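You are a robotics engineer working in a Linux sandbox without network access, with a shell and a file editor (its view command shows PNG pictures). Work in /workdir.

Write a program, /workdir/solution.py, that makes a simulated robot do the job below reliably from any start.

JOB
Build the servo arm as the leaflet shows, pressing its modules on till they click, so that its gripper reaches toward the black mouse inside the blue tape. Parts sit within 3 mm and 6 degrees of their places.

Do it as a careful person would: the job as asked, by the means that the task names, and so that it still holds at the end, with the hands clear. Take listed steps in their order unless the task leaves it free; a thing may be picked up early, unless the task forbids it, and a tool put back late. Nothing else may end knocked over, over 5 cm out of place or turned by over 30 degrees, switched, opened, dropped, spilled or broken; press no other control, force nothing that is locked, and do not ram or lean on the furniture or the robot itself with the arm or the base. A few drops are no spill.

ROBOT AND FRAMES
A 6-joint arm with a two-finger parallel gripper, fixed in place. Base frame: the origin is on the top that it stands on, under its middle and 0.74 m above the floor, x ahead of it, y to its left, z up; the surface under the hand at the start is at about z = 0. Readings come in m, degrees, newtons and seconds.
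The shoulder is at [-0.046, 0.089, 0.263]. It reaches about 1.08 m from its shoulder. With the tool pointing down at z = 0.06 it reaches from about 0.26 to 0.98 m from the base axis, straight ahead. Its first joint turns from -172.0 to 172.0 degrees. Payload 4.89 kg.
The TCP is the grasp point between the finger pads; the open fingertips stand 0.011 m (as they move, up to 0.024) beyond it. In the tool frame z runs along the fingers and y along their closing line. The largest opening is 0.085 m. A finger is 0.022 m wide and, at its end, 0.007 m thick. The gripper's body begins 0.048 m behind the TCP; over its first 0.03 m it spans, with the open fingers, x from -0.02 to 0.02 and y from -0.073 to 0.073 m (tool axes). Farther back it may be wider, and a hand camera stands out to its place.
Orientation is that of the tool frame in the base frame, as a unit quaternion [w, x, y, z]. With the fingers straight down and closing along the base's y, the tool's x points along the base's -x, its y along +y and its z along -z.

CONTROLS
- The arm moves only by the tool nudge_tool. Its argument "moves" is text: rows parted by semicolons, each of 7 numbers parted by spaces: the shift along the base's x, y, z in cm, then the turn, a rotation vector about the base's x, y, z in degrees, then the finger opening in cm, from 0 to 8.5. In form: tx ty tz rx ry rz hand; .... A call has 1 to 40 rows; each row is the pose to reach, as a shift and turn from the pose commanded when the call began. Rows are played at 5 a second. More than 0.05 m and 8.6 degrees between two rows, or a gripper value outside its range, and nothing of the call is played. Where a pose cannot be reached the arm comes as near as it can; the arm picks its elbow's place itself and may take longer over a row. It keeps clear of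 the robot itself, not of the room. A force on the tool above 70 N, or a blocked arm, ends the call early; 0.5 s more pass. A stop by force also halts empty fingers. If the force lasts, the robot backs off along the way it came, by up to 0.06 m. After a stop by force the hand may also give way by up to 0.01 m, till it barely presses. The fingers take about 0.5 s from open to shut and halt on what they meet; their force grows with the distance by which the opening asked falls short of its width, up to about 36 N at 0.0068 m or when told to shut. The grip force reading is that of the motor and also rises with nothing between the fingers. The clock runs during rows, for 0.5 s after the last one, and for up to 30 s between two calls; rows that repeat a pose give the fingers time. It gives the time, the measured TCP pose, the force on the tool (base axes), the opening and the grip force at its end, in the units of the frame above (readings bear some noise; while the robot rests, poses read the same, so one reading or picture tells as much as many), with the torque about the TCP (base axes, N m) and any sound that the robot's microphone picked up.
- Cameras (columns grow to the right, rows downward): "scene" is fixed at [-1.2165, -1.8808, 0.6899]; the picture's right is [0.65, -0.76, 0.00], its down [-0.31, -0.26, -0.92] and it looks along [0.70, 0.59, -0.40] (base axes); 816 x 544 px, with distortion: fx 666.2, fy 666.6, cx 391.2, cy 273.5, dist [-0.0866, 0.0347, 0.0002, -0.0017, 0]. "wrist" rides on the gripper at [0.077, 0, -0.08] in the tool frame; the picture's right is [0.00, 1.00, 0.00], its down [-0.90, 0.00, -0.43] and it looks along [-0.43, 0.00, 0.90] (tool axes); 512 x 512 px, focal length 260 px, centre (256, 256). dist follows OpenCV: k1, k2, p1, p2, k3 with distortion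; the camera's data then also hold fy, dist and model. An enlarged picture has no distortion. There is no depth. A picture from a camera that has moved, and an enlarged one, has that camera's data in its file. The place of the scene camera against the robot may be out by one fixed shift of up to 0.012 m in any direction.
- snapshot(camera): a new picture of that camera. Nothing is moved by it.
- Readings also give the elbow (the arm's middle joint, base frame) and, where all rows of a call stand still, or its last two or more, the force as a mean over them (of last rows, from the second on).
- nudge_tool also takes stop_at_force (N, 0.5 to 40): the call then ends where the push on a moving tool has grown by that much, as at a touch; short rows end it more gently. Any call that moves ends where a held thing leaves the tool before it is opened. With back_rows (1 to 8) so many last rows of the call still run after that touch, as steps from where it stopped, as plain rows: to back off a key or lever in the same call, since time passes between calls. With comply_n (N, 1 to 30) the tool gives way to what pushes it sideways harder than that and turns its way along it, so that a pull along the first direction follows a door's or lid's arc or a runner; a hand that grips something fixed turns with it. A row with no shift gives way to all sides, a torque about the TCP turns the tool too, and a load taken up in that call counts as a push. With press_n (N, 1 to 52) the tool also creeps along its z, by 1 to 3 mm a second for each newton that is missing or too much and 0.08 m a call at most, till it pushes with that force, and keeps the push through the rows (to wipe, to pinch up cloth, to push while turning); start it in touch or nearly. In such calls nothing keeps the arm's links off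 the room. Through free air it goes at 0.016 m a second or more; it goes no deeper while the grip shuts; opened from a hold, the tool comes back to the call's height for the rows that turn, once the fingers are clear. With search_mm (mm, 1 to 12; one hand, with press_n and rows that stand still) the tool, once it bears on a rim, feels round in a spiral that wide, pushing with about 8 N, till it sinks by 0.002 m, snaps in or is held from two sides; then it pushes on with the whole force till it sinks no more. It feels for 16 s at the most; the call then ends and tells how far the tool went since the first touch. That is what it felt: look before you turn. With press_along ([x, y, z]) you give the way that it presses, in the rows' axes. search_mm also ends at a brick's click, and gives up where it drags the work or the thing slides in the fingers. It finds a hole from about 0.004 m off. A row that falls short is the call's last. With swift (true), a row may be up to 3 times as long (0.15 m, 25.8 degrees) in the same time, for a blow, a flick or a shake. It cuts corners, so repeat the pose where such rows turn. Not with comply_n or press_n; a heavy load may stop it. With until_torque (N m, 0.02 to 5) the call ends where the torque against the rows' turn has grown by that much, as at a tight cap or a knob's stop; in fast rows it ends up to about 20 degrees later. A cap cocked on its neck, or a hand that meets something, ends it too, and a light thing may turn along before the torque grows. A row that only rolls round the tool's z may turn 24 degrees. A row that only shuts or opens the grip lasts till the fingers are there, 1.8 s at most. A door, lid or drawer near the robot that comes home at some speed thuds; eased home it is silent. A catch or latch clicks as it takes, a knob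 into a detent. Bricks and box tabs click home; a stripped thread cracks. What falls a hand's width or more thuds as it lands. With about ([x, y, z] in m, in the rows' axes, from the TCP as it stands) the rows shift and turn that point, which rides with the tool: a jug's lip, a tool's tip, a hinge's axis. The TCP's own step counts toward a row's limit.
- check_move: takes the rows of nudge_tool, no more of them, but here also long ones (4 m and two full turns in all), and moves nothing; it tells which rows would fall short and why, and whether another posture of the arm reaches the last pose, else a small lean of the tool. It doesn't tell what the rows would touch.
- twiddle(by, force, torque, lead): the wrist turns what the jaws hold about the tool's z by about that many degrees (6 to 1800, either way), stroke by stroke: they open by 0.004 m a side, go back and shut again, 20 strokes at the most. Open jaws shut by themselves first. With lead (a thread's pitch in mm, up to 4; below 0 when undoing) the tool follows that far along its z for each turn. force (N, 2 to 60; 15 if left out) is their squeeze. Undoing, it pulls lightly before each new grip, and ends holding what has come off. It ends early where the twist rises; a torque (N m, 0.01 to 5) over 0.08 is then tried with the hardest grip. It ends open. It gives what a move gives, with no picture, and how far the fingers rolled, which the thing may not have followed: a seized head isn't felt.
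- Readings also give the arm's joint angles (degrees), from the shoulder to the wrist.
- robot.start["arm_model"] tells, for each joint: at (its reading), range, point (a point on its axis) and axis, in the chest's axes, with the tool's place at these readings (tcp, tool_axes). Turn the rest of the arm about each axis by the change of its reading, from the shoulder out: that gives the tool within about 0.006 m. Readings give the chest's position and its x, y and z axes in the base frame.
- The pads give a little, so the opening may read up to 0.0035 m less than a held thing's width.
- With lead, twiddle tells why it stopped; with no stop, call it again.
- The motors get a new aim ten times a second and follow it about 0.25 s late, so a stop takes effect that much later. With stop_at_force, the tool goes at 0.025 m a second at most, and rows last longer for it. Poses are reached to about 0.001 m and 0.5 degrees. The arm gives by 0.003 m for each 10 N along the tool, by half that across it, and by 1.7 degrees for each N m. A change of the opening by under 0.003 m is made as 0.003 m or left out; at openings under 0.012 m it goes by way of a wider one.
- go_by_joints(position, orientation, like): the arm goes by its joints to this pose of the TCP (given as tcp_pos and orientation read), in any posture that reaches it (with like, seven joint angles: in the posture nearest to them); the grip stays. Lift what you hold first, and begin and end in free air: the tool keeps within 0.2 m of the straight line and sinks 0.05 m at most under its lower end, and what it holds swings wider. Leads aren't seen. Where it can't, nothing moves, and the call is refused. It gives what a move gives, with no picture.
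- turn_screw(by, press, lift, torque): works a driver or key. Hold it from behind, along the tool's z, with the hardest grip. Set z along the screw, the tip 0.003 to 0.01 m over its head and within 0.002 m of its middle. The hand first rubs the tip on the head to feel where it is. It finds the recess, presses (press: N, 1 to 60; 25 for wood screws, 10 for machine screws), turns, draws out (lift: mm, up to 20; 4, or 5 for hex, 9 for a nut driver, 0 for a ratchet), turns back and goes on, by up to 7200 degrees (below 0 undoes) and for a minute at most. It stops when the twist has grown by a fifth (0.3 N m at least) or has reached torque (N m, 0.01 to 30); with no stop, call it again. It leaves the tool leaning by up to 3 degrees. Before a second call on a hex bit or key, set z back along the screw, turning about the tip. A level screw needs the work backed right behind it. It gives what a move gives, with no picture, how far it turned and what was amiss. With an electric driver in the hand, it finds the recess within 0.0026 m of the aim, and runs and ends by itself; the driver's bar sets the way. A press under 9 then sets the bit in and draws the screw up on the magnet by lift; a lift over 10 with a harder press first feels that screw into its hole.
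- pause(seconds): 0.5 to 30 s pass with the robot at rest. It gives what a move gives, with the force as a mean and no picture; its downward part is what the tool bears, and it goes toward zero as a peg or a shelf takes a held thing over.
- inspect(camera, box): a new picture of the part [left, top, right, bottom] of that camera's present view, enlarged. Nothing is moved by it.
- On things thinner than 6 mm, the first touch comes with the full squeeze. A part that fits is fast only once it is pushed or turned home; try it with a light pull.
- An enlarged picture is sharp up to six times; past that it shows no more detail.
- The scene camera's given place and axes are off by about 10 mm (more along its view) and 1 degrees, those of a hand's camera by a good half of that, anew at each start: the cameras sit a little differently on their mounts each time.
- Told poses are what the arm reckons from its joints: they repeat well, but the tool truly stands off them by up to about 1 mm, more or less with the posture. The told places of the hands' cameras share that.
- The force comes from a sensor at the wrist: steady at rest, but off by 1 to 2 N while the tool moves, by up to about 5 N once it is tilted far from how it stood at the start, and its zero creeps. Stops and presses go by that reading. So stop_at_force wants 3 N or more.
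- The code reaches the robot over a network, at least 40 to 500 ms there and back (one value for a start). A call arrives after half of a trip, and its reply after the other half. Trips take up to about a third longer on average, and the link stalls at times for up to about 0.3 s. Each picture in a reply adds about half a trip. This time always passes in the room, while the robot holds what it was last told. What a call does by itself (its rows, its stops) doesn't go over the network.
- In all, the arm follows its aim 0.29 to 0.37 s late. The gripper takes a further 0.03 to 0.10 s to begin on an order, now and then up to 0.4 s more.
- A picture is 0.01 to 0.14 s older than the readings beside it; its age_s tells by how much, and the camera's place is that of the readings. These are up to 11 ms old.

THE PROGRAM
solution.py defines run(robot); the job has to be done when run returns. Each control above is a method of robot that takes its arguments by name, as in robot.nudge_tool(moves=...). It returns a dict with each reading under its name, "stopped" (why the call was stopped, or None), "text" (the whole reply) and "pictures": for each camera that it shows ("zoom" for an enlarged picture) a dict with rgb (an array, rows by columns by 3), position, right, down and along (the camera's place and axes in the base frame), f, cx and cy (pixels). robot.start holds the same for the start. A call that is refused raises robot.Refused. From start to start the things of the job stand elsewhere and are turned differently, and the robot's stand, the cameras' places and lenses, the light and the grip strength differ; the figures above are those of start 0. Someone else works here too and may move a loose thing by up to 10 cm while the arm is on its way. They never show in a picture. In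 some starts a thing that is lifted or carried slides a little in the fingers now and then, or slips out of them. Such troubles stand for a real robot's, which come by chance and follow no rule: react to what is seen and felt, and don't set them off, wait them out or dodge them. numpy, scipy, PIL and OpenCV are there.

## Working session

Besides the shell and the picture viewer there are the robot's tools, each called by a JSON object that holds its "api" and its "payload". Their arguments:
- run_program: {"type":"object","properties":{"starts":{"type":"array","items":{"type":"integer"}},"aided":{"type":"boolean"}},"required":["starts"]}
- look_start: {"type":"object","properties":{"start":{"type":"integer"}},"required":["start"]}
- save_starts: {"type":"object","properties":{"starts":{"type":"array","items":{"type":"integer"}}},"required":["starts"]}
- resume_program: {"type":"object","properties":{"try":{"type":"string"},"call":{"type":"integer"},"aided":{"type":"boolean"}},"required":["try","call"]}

Start 0 reads:
time_s: 0.0
tcp_pos: [0.2891, 0.4799, 0.2847]
orientation: [0.0, 0.0, 1.0, 0.0]
ft_force: [0.0, 0.0, 0.0]
ft_torque: [0.0, 0.0, 0.0]
width: 0.0852
grip_force: 0.0
joint angles: [49.9, 7.5, 0.0, 106.2, 113.7, 90.0, 49.9]
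elbow: [0.091, 0.047, 0.684]
chest position: [-0.0001, -0.0, 0.263]
chest axes: [[1.0, 0.0, 0.0], [0.0, 1.0, 0.0], [0.0, 0.0, 1.0]]
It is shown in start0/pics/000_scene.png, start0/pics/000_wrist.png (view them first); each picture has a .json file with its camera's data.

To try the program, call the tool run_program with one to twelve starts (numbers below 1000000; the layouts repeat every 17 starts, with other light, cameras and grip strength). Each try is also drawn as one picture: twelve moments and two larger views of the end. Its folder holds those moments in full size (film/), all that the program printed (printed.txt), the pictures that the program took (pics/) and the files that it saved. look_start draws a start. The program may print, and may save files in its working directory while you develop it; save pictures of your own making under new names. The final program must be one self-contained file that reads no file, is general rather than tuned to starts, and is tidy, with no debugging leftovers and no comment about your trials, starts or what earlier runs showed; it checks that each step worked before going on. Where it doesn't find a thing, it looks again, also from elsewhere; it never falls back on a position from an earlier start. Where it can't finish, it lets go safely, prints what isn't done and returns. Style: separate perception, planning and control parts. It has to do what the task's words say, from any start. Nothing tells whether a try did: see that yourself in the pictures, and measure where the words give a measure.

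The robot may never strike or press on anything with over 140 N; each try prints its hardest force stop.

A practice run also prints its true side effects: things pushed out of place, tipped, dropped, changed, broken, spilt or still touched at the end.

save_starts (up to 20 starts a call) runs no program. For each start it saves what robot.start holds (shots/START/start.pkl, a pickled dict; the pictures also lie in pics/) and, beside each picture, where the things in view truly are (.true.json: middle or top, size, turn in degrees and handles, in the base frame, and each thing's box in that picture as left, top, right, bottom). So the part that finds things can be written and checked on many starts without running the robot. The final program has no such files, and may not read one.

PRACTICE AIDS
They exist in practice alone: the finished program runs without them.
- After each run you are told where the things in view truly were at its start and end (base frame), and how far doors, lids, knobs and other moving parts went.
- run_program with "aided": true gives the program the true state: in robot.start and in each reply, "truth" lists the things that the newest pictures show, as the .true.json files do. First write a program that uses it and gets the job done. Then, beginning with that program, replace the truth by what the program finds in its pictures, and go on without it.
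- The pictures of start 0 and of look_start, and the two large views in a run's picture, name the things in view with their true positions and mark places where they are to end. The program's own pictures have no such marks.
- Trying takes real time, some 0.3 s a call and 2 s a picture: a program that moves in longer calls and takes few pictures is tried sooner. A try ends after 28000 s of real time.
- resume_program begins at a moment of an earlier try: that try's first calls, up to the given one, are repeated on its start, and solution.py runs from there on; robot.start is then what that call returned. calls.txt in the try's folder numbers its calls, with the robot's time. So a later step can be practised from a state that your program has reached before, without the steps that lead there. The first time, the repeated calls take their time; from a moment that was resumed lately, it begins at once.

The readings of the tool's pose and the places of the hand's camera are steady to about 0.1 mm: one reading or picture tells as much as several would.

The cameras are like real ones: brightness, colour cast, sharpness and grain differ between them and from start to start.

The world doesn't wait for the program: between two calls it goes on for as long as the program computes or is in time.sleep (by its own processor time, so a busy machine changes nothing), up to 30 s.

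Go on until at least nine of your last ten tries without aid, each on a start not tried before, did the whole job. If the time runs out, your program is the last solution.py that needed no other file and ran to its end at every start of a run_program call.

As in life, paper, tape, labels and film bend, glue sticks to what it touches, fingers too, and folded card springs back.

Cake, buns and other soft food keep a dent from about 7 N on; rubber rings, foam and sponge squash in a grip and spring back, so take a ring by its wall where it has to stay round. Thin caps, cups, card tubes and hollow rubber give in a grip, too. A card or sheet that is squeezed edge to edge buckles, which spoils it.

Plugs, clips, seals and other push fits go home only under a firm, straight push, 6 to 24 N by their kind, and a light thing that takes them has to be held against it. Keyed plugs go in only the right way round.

```bash
cd /workdir; ls -laR . | head -60; cat start0/pics/*.json; nproc; free -g; python3 -c "import cv2, scipy, numpy; print(cv2.__version__, scipy.__version__, numpy.__version__)"; pip list 2>/dev/null
```

```text
.:
total 16
drwxr-xr-x  4 agent agent 4096 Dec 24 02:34 .
drwxr-xr-x 22 root  root  4096 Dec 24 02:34 ..
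drwxr-xr-x  2 agent agent 4096 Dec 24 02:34 pics
drwxr-xr-x  3 agent agent 4096 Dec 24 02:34 start0

./pics:
total 8
drwxr-xr-x 2 agent agent 4096 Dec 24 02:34 .
drwxr-xr-x 4 agent agent 4096 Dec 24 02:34 ..

./start0:
total 12
drwxr-xr-x 3 agent agent 4096 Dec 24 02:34 .
drwxr-xr-x 4 agent agent 4096 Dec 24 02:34 ..
drwxr-xr-x 2 agent agent 4096 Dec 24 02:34 pics

./start0/pics:
total 1008
drwxr-xr-x 2 agent agent   4096 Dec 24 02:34 .
drwxr-xr-x 3 agent agent   4096 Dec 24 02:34 ..
-rw-r--r-- 1 agent agent    279 Jan  1  1970 000_scene.json
-rw-r--r-- 1 agent agent 623379 Jan  1  1970 000_scene.png
-rw-r--r-- 1 agent agent    194 Jan  1  1970 000_wrist.json
-rw-r--r-- 1 agent agent 387460 Jan  1  1970 000_wrist.png
{"position": [-1.2165, -1.8808, 0.6899], "right": [0.6494, -0.7604, 0.0], "down": [-0.3062, -0.2615, -0.9154], "along": [0.6961, 0.5945, -0.4026], "f": 666.2, "cx": 391.2, "cy": 273.5, "fy": 666.6, "dist": [-0.0866, 0.0347, 0.0002, -0.0017, 0], "model": "radial", "age_s": 0.094}{"position": [0.2129, 0.4803, 0.365], "right": [0.0001, 1.0, -0.0009], "down": [0.9022, 0.0002, 0.4313], "along": [0.4313, -0.0009, -0.9022], "f": 260.2, "cx": 256.0, "cy": 256.0, "age_s": 0.03}2
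               total        used        free      shared  buff/cache   available
Mem:               3           0           3           0           0           3
Swap:              0           0           0
4.12.0 1.16.1 2.3.5
```

View /workdir/start0/pics/000_scene.png

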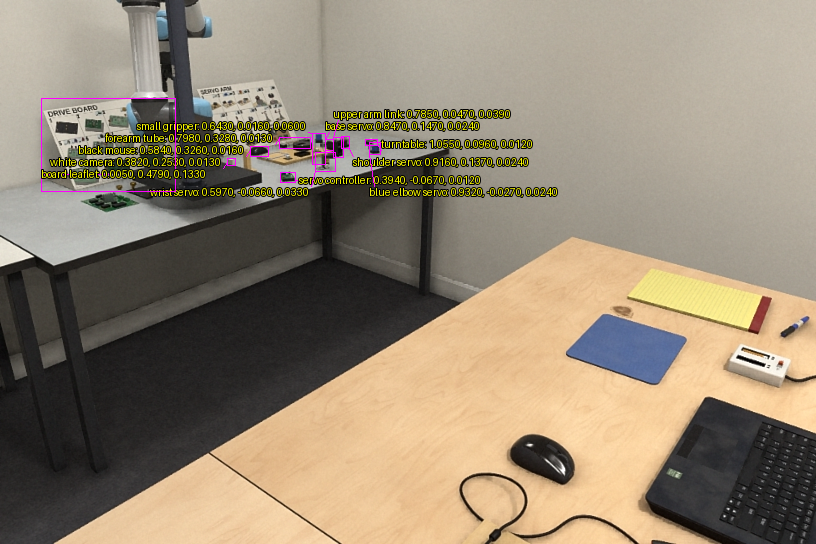

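View /workdir/start0/pics/000_wrist.png

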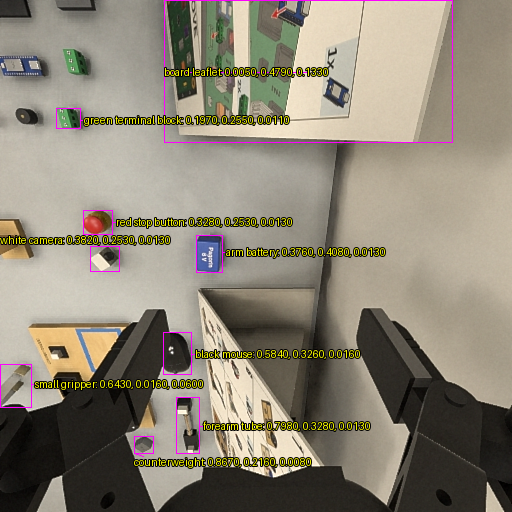

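{"api": "save_starts", "payload": {"starts": [0,1,2,3,4,5,6,7,8,9,10,11,12,13,14,15,16]}}

```text
shots/0: start.pkl, pics/000_scene.true.json, pics/000_wrist.true.json
shots/1: start.pkl, pics/000_scene.true.json, pics/000_wrist.true.json
shots/2: start.pkl, pics/000_scene.true.json, pics/000_wrist.true.json
shots/3: start.pkl, pics/000_scene.true.json, pics/000_wrist.true.json
shots/4: start.pkl, pics/000_scene.true.json, pics/000_wrist.true.json
shots/5: start.pkl, pics/000_scene.true.json, pics/000_wrist.true.json
shots/6: start.pkl, pics/000_scene.true.json, pics/000_wrist.true.json
shots/7: start.pkl, pics/000_scene.true.json, pics/000_wrist.true.json
shots/8: start.pkl, pics/000_scene.true.json, pics/000_wrist.true.json
shots/9: start.pkl, pics/000_scene.true.json, pics/000_wrist.true.json
shots/10: start.pkl, pics/000_scene.true.json, pics/000_wrist.true.json
shots/11: start.pkl, pics/000_scene.true.json, pics/000_wrist.true.json
shots/12: start.pkl, pics/000_scene.true.json, pics/000_wrist.true.json
shots/13: start.pkl, pics/000_scene.true.json, pics/000_wrist.true.json
shots/14: start.pkl, pics/000_scene.true.json, pics/000_wrist.true.json
shots/15: start.pkl, pics/000_scene.true.json, pics/000_wrist.true.json
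shots/16: start.pkl, pics/000_scene.true.json, pics/000_wrist.true.json
```

{"api": "look_start", "payload": {"start": 1}}

```text
time_s: 0.0
tcp_pos: [0.6038, 0.1747, 0.2909]
orientation: [0.0, 0.0, 1.0, 0.0]
ft_force: [0.0, 0.0, 0.0]
ft_torque: [0.0, 0.0, 0.0]
width: 0.0853
grip_force: 0.0
joint angles: [4.3, 12.4, 0.0, 99.3, 111.7, 90.0, 4.3]
elbow: [0.1502, 0.0138, 0.678]
chest position: [0.0003, 0.0001, 0.263]
chest axes: [[1.0, 0.0, 0.0], [0.0, 1.0, 0.0], [0.0, 0.0, 1.0]]
pictures: runs/002_start1/pics/000_scene.png, runs/002_start1/pics/000_wrist.png
```

```bash
cd /workdir; ls shots/0 shots/0/pics; cat shots/0/pics/000_scene.true.json; echo; cat shots/0/pics/000_wrist.true.json; python3 -c "
import pickle
d=pickle.load(open('shots/0/start.pkl','rb'))
for k,v in d.items():
    if k!='pictures': print(k, v)
for k,v in d['pictures'].items():
    print(k,{a:b for a,b in v.items() if a!='rgb'})
"
```

```text
shots/0:
pics
start.pkl

shots/0/pics:
000_scene.json
000_scene.png
000_scene.true.json
000_wrist.json
000_wrist.png
000_wrist.true.json
{"time_s": 0.0, "things": [{"name": "arm battery", "centre": [0.376, 0.408, 0.013], "size": [0.05, 0.034, 0.026], "yaw": -5.0, "tilt": 0, "foot_top_z": [0.0, 0.026]}, {"name": "black mouse", "centre": [0.584, 0.326, 0.016], "size": [0.092, 0.052, 0.032], "yaw": -173.0, "tilt": 0, "foot_top_z": [0.0, 0.032], "box": [250, 146, 268, 156]}, {"name": "servo controller", "centre": [0.394, -0.067, 0.012], "size": [0.06, 0.046, 0.023], "yaw": 57.0, "tilt": 0, "foot_top_z": [0.0, 0.023], "box": [280, 172, 295, 182]}, {"name": "red stop button", "centre": [0.328, 0.253, 0.013], "size": [0.03, 0.03, 0.026], "yaw": -172.0, "tilt": 0, "foot_top_z": [0.0, 0.026]}, {"name": "base servo", "centre": [0.847, 0.147, 0.024], "size": [0.054, 0.02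, 0.047], "yaw": 128.0, "tilt": 0, "foot_top_z": [0.0, 0.047], "box": [325, 139, 333, 150]}, {"name": "turntable", "centre": [1.055, 0.096, 0.012], "size": [0.056, 0.056, 0.023], "yaw": -108.0, "tilt": 0, "foot_top_z": [0.0, 0.023], "box": [365, 139, 377, 145]}, {"name": "shoulder servo", "centre": [0.916, 0.137, 0.024], "size": [0.045, 0.042, 0.048], "yaw": -169.0, "tilt": 0, "foot_top_z": [0.0, 0.048], "box": [341, 136, 349, 148]}, {"name": "upper arm link", "centre": [0.785, 0.047, 0.039], "size": [0.026, 0.032, 0.078], "yaw": -89.0, "tilt": 0, "foot_top_z": [0.0, 0.078], "box": [333, 137, 343, 157]}, {"name": "blue elbow servo", "centre": [0.932, -0.027, 0.024], "size": [0.045, 0.042, 0.048], "yaw": 68.0, "tilt": 0, "foot_top_z": [0.0, 0.048], "box": [369, 142, 380, 154]}, {"name": "forearm tube", "centre": [0.798, 0.328, 0.013], "size": [0.166, 0.028, 0.025], "yaw": 1.0, "tilt": 0, "foot_top_z": [0.0, 0.025], "box": [279, 137, 310, 148]}, {"name": "counterweight", "centre": [0.867, 0.216, 0.008], "size": [0.028, 0.028, 0.016], "yaw": 36.0, "tilt": 0, "foot_top_z": [0.0, 0.016]}, {"name": "wrist servo", "centre": [0.597, -0.066, 0.033], "size": [0.074, 0.036, 0.065], "yaw": -27.0, "tilt": 0, "foot_top_z": [0.0, 0.065], "box": [315, 152, 335, 171]}, {"name": "small gripper", "centre": [0.643, 0.016, 0.06], "size": [0.022, 0.057, 0.119], "yaw": 55.0, "tilt": 0, "foot_top_z": [0.0, 0.119], "box": [312, 133, 325, 164]}, {"name": "white camera", "centre": [0.382, 0.253, 0.013], "size": [0.024, 0.024, 0.026], "yaw": -60.0, "tilt": 0, "foot_top_z": [0.0, 0.026], "box": [227, 158, 235, 165]}, {"name": "board leaflet", "centre": [0.005, 0.479, 0.133], "size": [0.42, 0.193, 0.265], "yaw": 0.0, "tilt": 0, "foot_top_z": [0.0, 0.265], "box": [41, 98, 175, 191]}, {"name": "green terminal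 block", "centre": [0.197, 0.255, 0.011], "size": [0.021, 0.012, 0.022], "yaw": 0.0, "tilt": 0, "foot_top_z": [0.0, 0.022]}]}
{"time_s": 0.0, "things": [{"name": "arm battery", "centre": [0.376, 0.408, 0.013], "size": [0.05, 0.034, 0.026], "yaw": -5.0, "tilt": 0, "foot_top_z": [0.0, 0.026], "box": [196, 235, 222, 272]}, {"name": "black mouse", "centre": [0.584, 0.326, 0.016], "size": [0.092, 0.052, 0.032], "yaw": -173.0, "tilt": 0, "foot_top_z": [0.0, 0.032], "box": [163, 332, 191, 374]}, {"name": "servo controller", "centre": [0.394, -0.067, 0.012], "size": [0.06, 0.046, 0.023], "yaw": 57.0, "tilt": 0, "foot_top_z": [0.0, 0.023]}, {"name": "red stop button", "centre": [0.328, 0.253, 0.013], "size": [0.03, 0.03, 0.026], "yaw": -172.0, "tilt": 0, "foot_top_z": [0.0, 0.026], "box": [83, 210, 112, 234]}, {"name": "base servo", "centre": [0.847, 0.147, 0.024], "size": [0.054, 0.02, 0.047], "yaw": 128.0, "tilt": 0, "foot_top_z": [0.0, 0.047]}, {"name": "turntable", "centre": [1.055, 0.096, 0.012], "size": [0.056, 0.056, 0.023], "yaw": -108.0, "tilt": 0, "foot_top_z": [0.0, 0.023]}, {"name": "shoulder servo", "centre": [0.916, 0.137, 0.024], "size": [0.045, 0.042, 0.048], "yaw": -169.0, "tilt": 0, "foot_top_z": [0.0, 0.048]}, {"name": "upper arm link", "centre": [0.785, 0.047, 0.039], "size": [0.026, 0.032, 0.078], "yaw": -89.0, "tilt": 0, "foot_top_z": [0.0, 0.078]}, {"name": "blue elbow servo", "centre": [0.932, -0.027, 0.024], "size": [0.045, 0.042, 0.048], "yaw": 68.0, "tilt": 0, "foot_top_z": [0.0, 0.048]}, {"name": "forearm tube", "centre": [0.798, 0.328, 0.013], "size": [0.166, 0.028, 0.025], "yaw": 1.0, "tilt": 0, "foot_top_z": [0.0, 0.025], "box": [176, 397, 199, 453]}, {"name": "counterweight", "centre": [0.867, 0.216, 0.008], "size": [0.028, 0.028, 0.016], "yaw": 36.0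, "tilt": 0, "foot_top_z": [0.0, 0.016], "box": [134, 436, 153, 453]}, {"name": "wrist servo", "centre": [0.597, -0.066, 0.033], "size": [0.074, 0.036, 0.065], "yaw": -27.0, "tilt": 0, "foot_top_z": [0.0, 0.065]}, {"name": "small gripper", "centre": [0.643, 0.016, 0.06], "size": [0.022, 0.057, 0.119], "yaw": 55.0, "tilt": 0, "foot_top_z": [0.0, 0.119], "box": [0, 364, 31, 407]}, {"name": "white camera", "centre": [0.382, 0.253, 0.013], "size": [0.024, 0.024, 0.026], "yaw": -60.0, "tilt": 0, "foot_top_z": [0.0, 0.026], "box": [90, 246, 119, 271]}, {"name": "board leaflet", "centre": [0.005, 0.479, 0.133], "size": [0.42, 0.193, 0.265], "yaw": 0.0, "tilt": 0, "foot_top_z": [0.0, 0.265], "box": [164, 0, 452, 142]}, {"name": "green terminal block", "centre": [0.197, 0.255, 0.011], "size": [0.021, 0.012, 0.022], "yaw": 0.0, "tilt": 0, "foot_top_z": [0.0, 0.022], "box": [56, 108, 80, 128]}]}stopped None
text time_s: 0.0
tcp_pos: [0.2891, 0.4799, 0.2847]
orientation: [0.0, 0.0, 1.0, 0.0]
ft_force: [0.0, 0.0, 0.0]
ft_torque: [0.0, 0.0, 0.0]
width: 0.0852
grip_force: 0.0
joint angles: [49.9, 7.5, 0.0, 106.2, 113.7, 90.0, 49.9]
elbow: [0.091, 0.047, 0.684]
chest position: [-0.0001, -0.0, 0.263]
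chest axes: [[1.0, 0.0, 0.0], [0.0, 1.0, 0.0], [0.0, 0.0, 1.0]]
time_s 0.0
tcp_pos [0.2891, 0.4799, 0.2847]
orientation [0.0, 0.0, 1.0, 0.0]
ft_force [0.0, 0.0, 0.0]
ft_torque [0.0, 0.0, 0.0]
width 0.0852
grip_force 0.0
joint angles [49.9, 7.5, 0.0, 106.2, 113.7, 90.0, 49.9]
elbow [0.091, 0.047, 0.684]
chest position [-0.0001, -0.0, 0.263]
chest axes [[1.0, 0.0, 0.0], [0.0, 1.0, 0.0], [0.0, 0.0, 1.0]]
arm_model {'at': [49.88, 7.53, 0.0, 106.15, 113.67, 90.0, 49.92], 'range': [[-170.0, 170.0], [-95.0, 112.0], [0.0, 0.0], [2.0, 164.0], [-66.0, 273.0], [-170.0, 170.0], [-175.0, 175.0]], 'point': [[0.06, 0.0, 0.0], [-0.0455, 0.0889, 0.0], [-0.0455, 0.0889, 0.0], [0.0905, 0.0471, 0.4214], [0.3219, 0.3216, 0.2639], [0.2247, 0.4034, 0.2639], [0.2892, 0.4799, 0.1639]], 'axis': [[0.0, 0.0, 1.0], [-0.7647, 0.6444, 0.0], [0.0, 0.0, 0.0], [-0.7647, 0.6444, 0.0], [0.7647, -0.6444, 0.0], [-0.6444, -0.7647, 0.0002], [-0.0002, -0.0001, -1.0]], 'slides': [False, False, False, False, False, False, False], 'tcp': [0.2891, 0.4799, 0.0219], 'tool_axes': [[-1.0, 0.0007, 0.0002], [0.0007, 1.0, -0.0001], [-0.0002, -0.0001, -1.0]]}
scene {'position': array([-1.2165, -1.8808,  0.6899]), 'right': array([ 0.6494, -0.7604,  0.    ]), 'down': array([-0.3062, -0.2615, -0.9154]), 'along': array([ 0.6961,  0.5945, -0.4026]), 'f': 666.2, 'cx': 391.2, 'cy': 273.5, 'fy': 666.6, 'dist': array([-0.0866,  0.0347,  0.0002, -0.0017,  0.    ]), 'model': 'radial', 'age_s': 0.094}
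wrist {'position': array([0.2129, 0.4803, 0.365 ]), 'right': array([ 1.e-04,  1.e+00, -9.e-04]), 'down': array([9.022e-01, 2.000e-04, 4.313e-01]), 'along': array([ 4.313e-01, -9.000e-04, -9.022e-01]), 'f': 260.2, 'cx': 256.0, 'cy': 256.0, 'age_s': 0.03}
```

View /workdir/runs/002_start1/pics/000_scene.png

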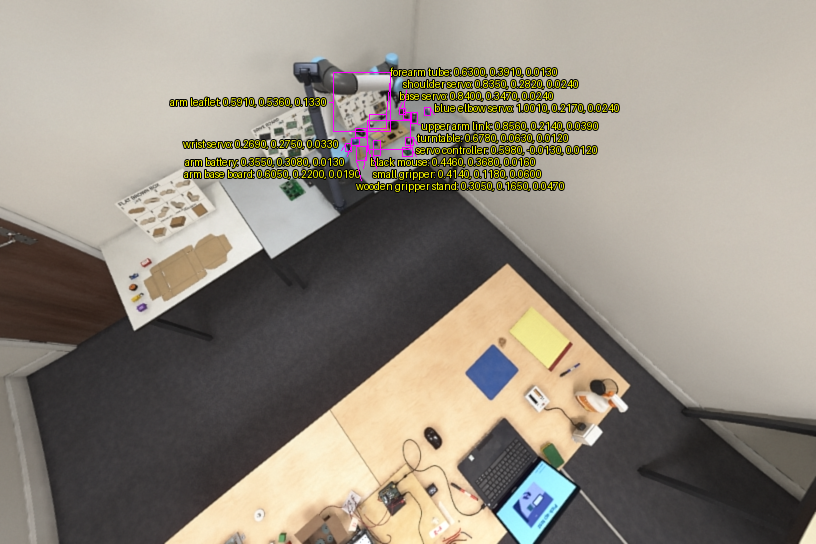

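View /workdir/runs/002_start1/pics/000_wrist.png

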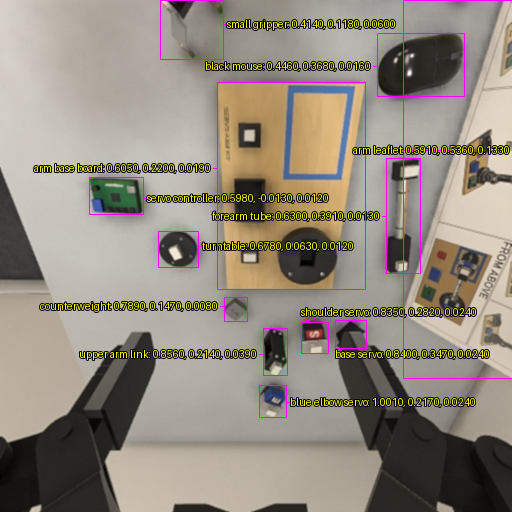

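```bash
cd /workdir; python3 -c "
import json,pickle
for s in range(17):
    d=pickle.load(open(f'shots/{s}/start.pkl','rb'))
    print('== start',s,d['tcp_pos'],d['orientation'],d['joint angles'], d['pictures']['scene']['position'], d['pictures']['wrist']['f'], d['pictures']['wrist'].get('dist'), d['pictures']['wrist']['rgb'].shape)
    t=json.load(open(f'shots/{s}/pics/000_scene.true.json'))['things']
    for o in t:
        print('   ',o['name'].ljust(24),o['centre'],o['size'],o['yaw'],o['tilt'],{k:v for k,v in o.items() if k not in('name','centre','size','yaw','tilt','box','foot_top_z')} or '')
" > layouts.txt; wc layouts.txt; head -120 layouts.txt; grep == layouts.txt
```

```text
  284  3147 24338 layouts.txt
== start 0 [0.2891, 0.4799, 0.2847] [0.0, 0.0, 1.0, 0.0] [49.9, 7.5, 0.0, 106.2, 113.7, 90.0, 49.9] [-1.2165 -1.8808  0.6899] 260.2 None (512, 512, 3)
    arm battery              [0.376, 0.408, 0.013] [0.05, 0.034, 0.026] -5.0 0 
    black mouse              [0.584, 0.326, 0.016] [0.092, 0.052, 0.032] -173.0 0 
    servo controller         [0.394, -0.067, 0.012] [0.06, 0.046, 0.023] 57.0 0 
    red stop button          [0.328, 0.253, 0.013] [0.03, 0.03, 0.026] -172.0 0 
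    base servo               [0.847, 0.147, 0.024] [0.054, 0.02, 0.047] 128.0 0 
    turntable                [1.055, 0.096, 0.012] [0.056, 0.056, 0.023] -108.0 0 
    shoulder servo           [0.916, 0.137, 0.024] [0.045, 0.042, 0.048] -169.0 0 
    upper arm link           [0.785, 0.047, 0.039] [0.026, 0.032, 0.078] -89.0 0 
    blue elbow servo         [0.932, -0.027, 0.024] [0.045, 0.042, 0.048] 68.0 0 
    forearm tube             [0.798, 0.328, 0.013] [0.166, 0.028, 0.025] 1.0 0 
    counterweight            [0.867, 0.216, 0.008] [0.028, 0.028, 0.016] 36.0 0 
    wrist servo              [0.597, -0.066, 0.033] [0.074, 0.036, 0.065] -27.0 0 
    small gripper            [0.643, 0.016, 0.06] [0.022, 0.057, 0.119] 55.0 0 
    white camera             [0.382, 0.253, 0.013] [0.024, 0.024, 0.026] -60.0 0 
    board leaflet            [0.005, 0.479, 0.133] [0.42, 0.193, 0.265] 0.0 0 
    green terminal block     [0.197, 0.255, 0.011] [0.021, 0.012, 0.022] 0.0 0 
== start 1 [0.6038, 0.1747, 0.2909] [0.0, 0.0, 1.0, 0.0] [4.3, 12.4, 0.0, 99.3, 111.7, 90.0, 4.3] [-0.5149 -1.2138  1.5393] 260.2 None (512, 512, 3)
    arm battery              [0.355, 0.308, 0.013] [0.05, 0.034, 0.026] -16.0 0 
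    black mouse              [0.446, 0.368, 0.016] [0.092, 0.052, 0.032] -79.0 0 
    servo controller         [0.598, -0.013, 0.012] [0.06, 0.046, 0.023] -92.0 0 
    base servo               [0.84, 0.347, 0.024] [0.054, 0.02, 0.047] -35.0 0 
    turntable                [0.678, 0.063, 0.012] [0.056, 0.056, 0.023] -68.0 0 
    shoulder servo           [0.835, 0.282, 0.024] [0.045, 0.042, 0.048] -173.0 0 
    upper arm link           [0.856, 0.214, 0.039] [0.026, 0.032, 0.078] -116.0 0 
    blue elbow servo         [1.001, 0.217, 0.024] [0.045, 0.042, 0.048] 151.0 0 
    forearm tube             [0.63, 0.391, 0.013] [0.166, 0.028, 0.025] 10.0 0 
    counterweight            [0.789, 0.147, 0.008] [0.028, 0.028, 0.016] -133.0 0 
    wrist servo              [0.269, 0.275, 0.033] [0.074, 0.036, 0.065] -128.0 0 
    small gripper            [0.414, 0.118, 0.06] [0.022, 0.057, 0.119] -131.0 0 
    arm base board           [0.605, 0.22, 0.019] [0.28, 0.17, 0.038] 0.0 0 
    wooden gripper stand     [0.305, 0.165, 0.047] [0.06, 0.04, 0.093] 0.0 0 
    arm leaflet              [0.591, 0.536, 0.133] [0.42, 0.193, 0.265] 0.0 0 
== start 2 [0.4607, -0.3064, 0.3263] [0.0, 0.0, 1.0, 0.0] [-52.8, 1.7, 0.0, 106.0, 107.8, 90.0, -52.8] [-2.157  -0.5444  0.798 ] 260.2 None (512, 512, 3)
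    arm battery              [0.288, -0.382, 0.013] [0.05, 0.034, 0.026] -113.0 0 
    black mouse              [0.663, -0.21, 0.016] [0.092, 0.052, 0.032] -55.0 0 
    servo controller         [0.374, -0.022, 0.012] [0.06, 0.046, 0.023] 142.0 0 
    red stop button          [0.554, -0.119, 0.013] [0.03, 0.03, 0.026] -94.0 0 
    base servo               [0.942, -0.436, 0.024] [0.054, 0.02, 0.047] -115.0 0 
    turntable                [0.7, -0.742, 0.012] [0.056, 0.056, 0.023] 93.0 0 
    shoulder servo           [0.8, -0.545, 0.024] [0.045, 0.042, 0.048] 101.0 0 
    upper arm link           [0.742, -0.59, 0.039] [0.026, 0.032, 0.078] 149.0 0 
    blue elbow servo         [0.696, -0.526, 0.024] [0.045, 0.042, 0.048] 74.0 0 
    forearm tube             [0.919, -0.573, 0.013] [0.166, 0.028, 0.025] 32.0 0 
    counterweight            [0.527, -0.546, 0.008] [0.028, 0.028, 0.016] 154.0 0 
    wrist servo              [0.459, -0.149, 0.033] [0.074, 0.036, 0.065] -79.0 0 
    small gripper            [0.348, -0.431, 0.06] [0.022, 0.057, 0.119] 91.0 0 
    white camera             [0.494, 0.003, 0.013] [0.024, 0.024, 0.026] 40.0 0 
    arm base board           [0.583, -0.343, 0.019] [0.28, 0.17, 0.038] -45.0 0 
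    wooden gripper stand     [0.332, -0.17, 0.047] [0.06, 0.04, 0.093] -45.0 0 
== start 3 [0.4044, 0.2383, 0.3039] [0.0, 0.0, 1.0, 0.0] [16.0, -9.6, 0.0, 119.9, 110.4, 90.0, 16.0] [-1.2947 -1.6177  0.814 ] 260.2 None (512, 512, 3)
    arm battery              [0.445, 0.2, 0.013] [0.05, 0.034, 0.026] 4.0 0 
    black mouse              [0.459, 0.431, 0.016] [0.092, 0.052, 0.032] 178.0 0 
    servo controller         [0.302, 0.113, 0.012] [0.06, 0.046, 0.023] -155.0 0 
    red stop button          [0.47, 0.054, 0.013] [0.03, 0.03, 0.026] -8.0 0 
    base servo               [0.921, 0.335, 0.024] [0.054, 0.02, 0.047] 83.0 0 
    turntable                [0.977, 0.183, 0.012] [0.056, 0.056, 0.023] 120.0 0 
    shoulder servo           [0.889, 0.096, 0.024] [0.045, 0.042, 0.048] -17.0 0 
    upper arm link           [0.816, 0.437, 0.039] [0.026, 0.032, 0.078] 147.0 0 
    blue elbow servo         [0.972, 0.465, 0.024] [0.045, 0.042, 0.048] -63.0 0 
    forearm tube             [0.661, 0.419, 0.013] [0.166, 0.028, 0.025] -20.0 0 
    counterweight            [0.853, 0.271, 0.008] [0.028, 0.028, 0.016] -64.0 0 
    wrist servo              [0.415, 0.282, 0.033] [0.074, 0.036, 0.065] -165.0 0 
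    small gripper            [0.346, 0.401, 0.06] [0.022, 0.057, 0.119] -113.0 0 
    white camera             [0.53, 0.131, 0.013] [0.024, 0.024, 0.026] -166.0 0 
    wooden gripper stand     [0.355, 0.215, 0.047] [0.06, 0.04, 0.093] 0.0 0 
    orange relay             [0.195, 0.25, 0.011] [0.016, 0.019, 0.022] 0.0 0 
== start 4 [0.1763, -0.4062, 0.2924] [0.001, 0.0, 1.0, 0.0] [-92.6, -8.4, 0.0, 120.7, 112.3, 89.9, -92.5] [ 0.2277 -0.6355  0.5399] 260.2 None (512, 512, 3)
    arm battery              [0.437, -0.127, 0.013] [0.05, 0.034, 0.026] -79.0 0 
    black mouse              [0.526, -0.043, 0.016] [0.092, 0.052, 0.032] 47.0 0 
    servo controller         [0.271, -0.177, 0.012] [0.06, 0.046, 0.023] 167.0 0 
    red stop button          [0.488, -0.362, 0.013] [0.03, 0.03, 0.026] 14.0 0 
    base servo               [0.802, -0.302, 0.024] [0.054, 0.02, 0.047] -95.0 0 
    turntable                [0.73, -0.477, 0.012] [0.056, 0.056, 0.023] 19.0 0 
    shoulder servo           [0.671, -0.536, 0.024] [0.045, 0.042, 0.048] 86.0 0 
    upper arm link           [0.827, -0.528, 0.039] [0.026, 0.032, 0.078] -98.0 0 
    blue elbow servo         [0.941, -0.268, 0.024] [0.045, 0.042, 0.048] -115.0 0 
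    forearm tube             [0.976, -0.519, 0.013] [0.166, 0.028, 0.025] -152.0 0 
    counterweight            [0.523, -0.44, 0.008] [0.028, 0.028, 0.016] 157.0 0 
    wrist servo              [0.649, -0.13, 0.033] [0.074, 0.036, 0.065] -58.0 0 
    small gripper            [0.531, 0.12, 0.06] [0.022, 0.057, 0.119] 169.0 0 
    white camera             [0.695, -0.195, 0.013] [0.024, 0.024, 0.026] 101.0 0 
    wooden gripper stand     [0.332, -0.099, 0.047] [0.06, 0.04, 0.093] -45.0 0 
== start 5 [0.531, -0.0411, 0.3222] [0.0, 0.0, 1.0, 0.0] [-21.4, -2.5, 0.0, 110.9, 108.4, 90.0, -21.4] [ 1.1052 -1.332   1.4016] 260.2 None (512, 512, 3)
    black mouse              [0.56, 0.429, 0.016] [0.092, 0.052, 0.032] -2.0 0 
    servo controller         [0.456, 0.371, 0.012] [0.06, 0.046, 0.023] -103.0 0 
    base servo               [0.861, 0.395, 0.024] [0.054, 0.02, 0.047] 48.0 0 
    turntable                [0.685, 0.107, 0.012] [0.056, 0.056, 0.023] 67.0 0 
    shoulder servo           [0.842, 0.162, 0.024] [0.045, 0.042, 0.048] 7.0 0 
    upper arm link           [1.022, 0.118, 0.039] [0.026, 0.032, 0.078] -159.0 0 
    blue elbow servo         [0.939, 0.06, 0.024] [0.045, 0.042, 0.048] -101.0 0 
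    forearm tube             [0.733, 0.435, 0.013] [0.166, 0.028, 0.025] -14.0 0 
    counterweight            [0.983, 0.32, 0.008] [0.028, 0.028, 0.016] 32.0 0 
    wrist servo              [0.6, 0.109, 0.033] [0.074, 0.036, 0.065] -68.0 0 
    small gripper            [0.262, 0.219, 0.06] [0.022, 0.057, 0.119] -134.0 0 
    white camera             [0.43, 0.269, 0.013] [0.024, 0.024, 0.026] -66.0 0 
    wooden gripper stand     [0.355, 0.215, 0.047] [0.06, 0.04, 0.093] 0.0 0 
== start 6 [0.6009, 0.2175, 0.3289] [0.0, 0.0, 1.0, 0.0] [8.6, 12.3, 0.0, 93.6, 105.8, 90.0, 8.6] [-1.6821  0.0524  1.4009] 260.2 None (512, 512, 3)
    arm battery              [0.381, -0.338, 0.013] [0.05, 0.034, 0.026] -105.0 0 
    black mouse              [0.543, -0.425, 0.016] [0.092, 0.052, 0.032] -167.0 0 
    servo controller         [0.312, -0.11, 0.012] [0.06, 0.046, 0.023] 140.0 0 
    red stop button          [0.647, -0.057, 0.013] [0.03, 0.03, 0.026] -117.0 0 
    base servo               [0.866, -0.428, 0.024] [0.054, 0.02, 0.047] -135.0 0 
    turntable                [0.867, -0.536, 0.012] [0.056, 0.056, 0.023] -59.0 0 
    shoulder servo           [0.862, -0.641, 0.024] [0.045, 0.042, 0.048] -26.0 0 
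    upper arm link           [0.647, -0.579, 0.039] [0.026, 0.032, 0.078] -76.0 0 
    blue elbow servo         [0.978, -0.333, 0.024] [0.045, 0.042, 0.048] -172.0 0 
    forearm tube             [0.734, -0.147, 0.013] [0.166, 0.028, 0.025] -53.0 0 
    counterweight            [0.664, -0.468, 0.008] [0.028, 0.028, 0.016] -176.0 0 
    wrist servo              [0.541, 0.038, 0.033] [0.074, 0.036, 0.065] -76.0 0 
    small gripper            [0.556, -0.095, 0.06] [0.022, 0.057, 0.119] -41.0 0 
    white camera             [0.473, -0.161, 0.013] [0.024, 0.024, 0.026] -171.0 0 
    board leaflet            [0.413, 0.406, 0.133] [0.42, 0.193, 0.265] -45.0 0 
    green terminal block     [0.39, 0.112, 0.011] [0.021, 0.012, 0.022] -45.0 0 
== start 7 [0.4704, -0.0067, 0.3229] [0.001, 0.001, 1.0, -0.001] [-20.0, -11.9, 0.0, 118.8, 107.0, 90.0, -19.9] [-2.4791 -0.265   1.0086] 260.2 None (512, 512, 3)
    arm battery              [0.489, -0.156, 0.013] [0.05, 0.034, 0.026] 115.0 0 
    black mouse              [0.626, -0.173, 0.016] [0.092, 0.052, 0.032] -21.0 0 
    servo controller         [0.434, -0.094, 0.012] [0.06, 0.046, 0.023] -150.0 0 
    red stop button          [0.537, -0.057, 0.013] [0.03, 0.03, 0.026] 13.0 0 
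    base servo               [0.795, -0.557, 0.024] [0.054, 0.02, 0.047] 155.0 0 
== start 0 [0.2891, 0.4799, 0.2847] [0.0, 0.0, 1.0, 0.0] [49.9, 7.5, 0.0, 106.2, 113.7, 90.0, 49.9] [-1.2165 -1.8808  0.6899] 260.2 None (512, 512, 3)
== start 1 [0.6038, 0.1747, 0.2909] [0.0, 0.0, 1.0, 0.0] [4.3, 12.4, 0.0, 99.3, 111.7, 90.0, 4.3] [-0.5149 -1.2138  1.5393] 260.2 None (512, 512, 3)
== start 2 [0.4607, -0.3064, 0.3263] [0.0, 0.0, 1.0, 0.0] [-52.8, 1.7, 0.0, 106.0, 107.8, 90.0, -52.8] [-2.157  -0.5444  0.798 ] 260.2 None (512, 512, 3)
== start 3 [0.4044, 0.2383, 0.3039] [0.0, 0.0, 1.0, 0.0] [16.0, -9.6, 0.0, 119.9, 110.4, 90.0, 16.0] [-1.2947 -1.6177  0.814 ] 260.2 None (512, 512, 3)
== start 4 [0.1763, -0.4062, 0.2924] [0.001, 0.0, 1.0, 0.0] [-92.6, -8.4, 0.0, 120.7, 112.3, 89.9, -92.5] [ 0.2277 -0.6355  0.5399] 260.2 None (512, 512, 3)
== start 5 [0.531, -0.0411, 0.3222] [0.0, 0.0, 1.0, 0.0] [-21.4, -2.5, 0.0, 110.9, 108.4, 90.0, -21.4] [ 1.1052 -1.332   1.4016] 260.2 None (512, 512, 3)
== start 6 [0.6009, 0.2175, 0.3289] [0.0, 0.0, 1.0, 0.0] [8.6, 12.3, 0.0, 93.6, 105.8, 90.0, 8.6] [-1.6821  0.0524  1.4009] 260.2 None (512, 512, 3)
== start 7 [0.4704, -0.0067, 0.3229] [0.001, 0.001, 1.0, -0.001] [-20.0, -11.9, 0.0, 118.8, 107.0, 90.0, -19.9] [-2.4791 -0.265   1.0086] 260.2 None (512, 512, 3)
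== start 8 [0.3095, 0.3593, 0.2834] [0.0, 0.0, 1.0, 0.0] [37.4, -5.6, 0.0, 119.8, 114.2, 90.0, 37.4] [ 1.0403 -1.1269  1.5588] 260.2 None (512, 512, 3)
== start 9 [0.4647, -0.2442, 0.2953] [0.0, 0.0, 1.0, -0.001] [-47.5, -1.2, 0.0, 113.8, 112.7, 90.1, -47.5] [-1.3827 -0.411   1.3816] 260.2 None (512, 512, 3)
== start 10 [0.3626, 0.2897, 0.3464] [0.0, 0.0, 1.0, 0.0] [25.1, -11.5, 0.0, 114.9, 103.4, 90.0, 25.1] [ 0.9753 -1.2239  1.5033] 260.2 None (512, 512, 3)
== start 11 [0.3753, -0.3406, 0.3343] [-0.002, 0.0, 1.0, 0.0] [-63.9, -4.2, 0.0, 110.6, 106.3, 90.1, -63.9] [-2.0496 -0.1327  0.7366] 260.2 None (512, 512, 3)
== start 12 [0.5064, -0.0168, 0.2843] [0.0, 0.0, 1.0, 0.0] [-19.6, -4.2, 0.0, 118.4, 114.2, 90.0, -19.6] [0.2269 0.483  0.541 ] 260.2 None (512, 512, 3)
== start 13 [0.127, 0.4414, 0.3115] [-0.001, -0.002, 1.0, -0.001] [63.9, -5.8, 0.0, 115.5, 109.6, 90.0, 63.7] [0.2232 0.4878 0.6974] 260.2 None (512, 512, 3)
== start 14 [0.3369, 0.3878, 0.3153] [0.0, 0.0, 1.0, 0.0] [38.2, -1.6, 0.0, 111.1, 109.5, 90.0, 38.2] [-0.7128 -1.1062  1.4337] 260.2 None (512, 512, 3)
== start 15 [0.5177, 0.3445, 0.2755] [-0.001, 0.0, 1.0, 0.0] [23.4, 13.4, 0.0, 100.5, 113.9, 89.9, 23.4] [ 0.4023 -0.4765  0.5477] 260.2 None (512, 512, 3)
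== start 16 [0.2512, 0.4003, 0.2419] [-0.001, 0.001, 1.0, -0.001] [46.8, -1.5, 0.0, 122.9, 121.2, 90.0, 46.9] [-0.6591 -1.3181  1.3884] 260.2 None (512, 512, 3)
```

```bash
cd /workdir; python3 -c "
from PIL import Image
import pickle
W=Image.new('RGB',(512*4,512*3))
for s in range(12):
    d=pickle.load(open(f'shots/{s}/start.pkl','rb'))
    W.paste(Image.fromarray(d['pictures']['wrist']['rgb']),(512*(s%4),512*(s//4)))
W.save('pics/w_all.png')
W=Image.new('RGB',(816*3,544*4))
for s in range(12):
    d=pickle.load(open(f'shots/{s}/start.pkl','rb'))
    W.paste(Image.fromarray(d['pictures']['scene']['rgb']),(816*(s%3),544*(s//3)))
W.save('pics/s_all.png')
"
```

```text
(no output)
```

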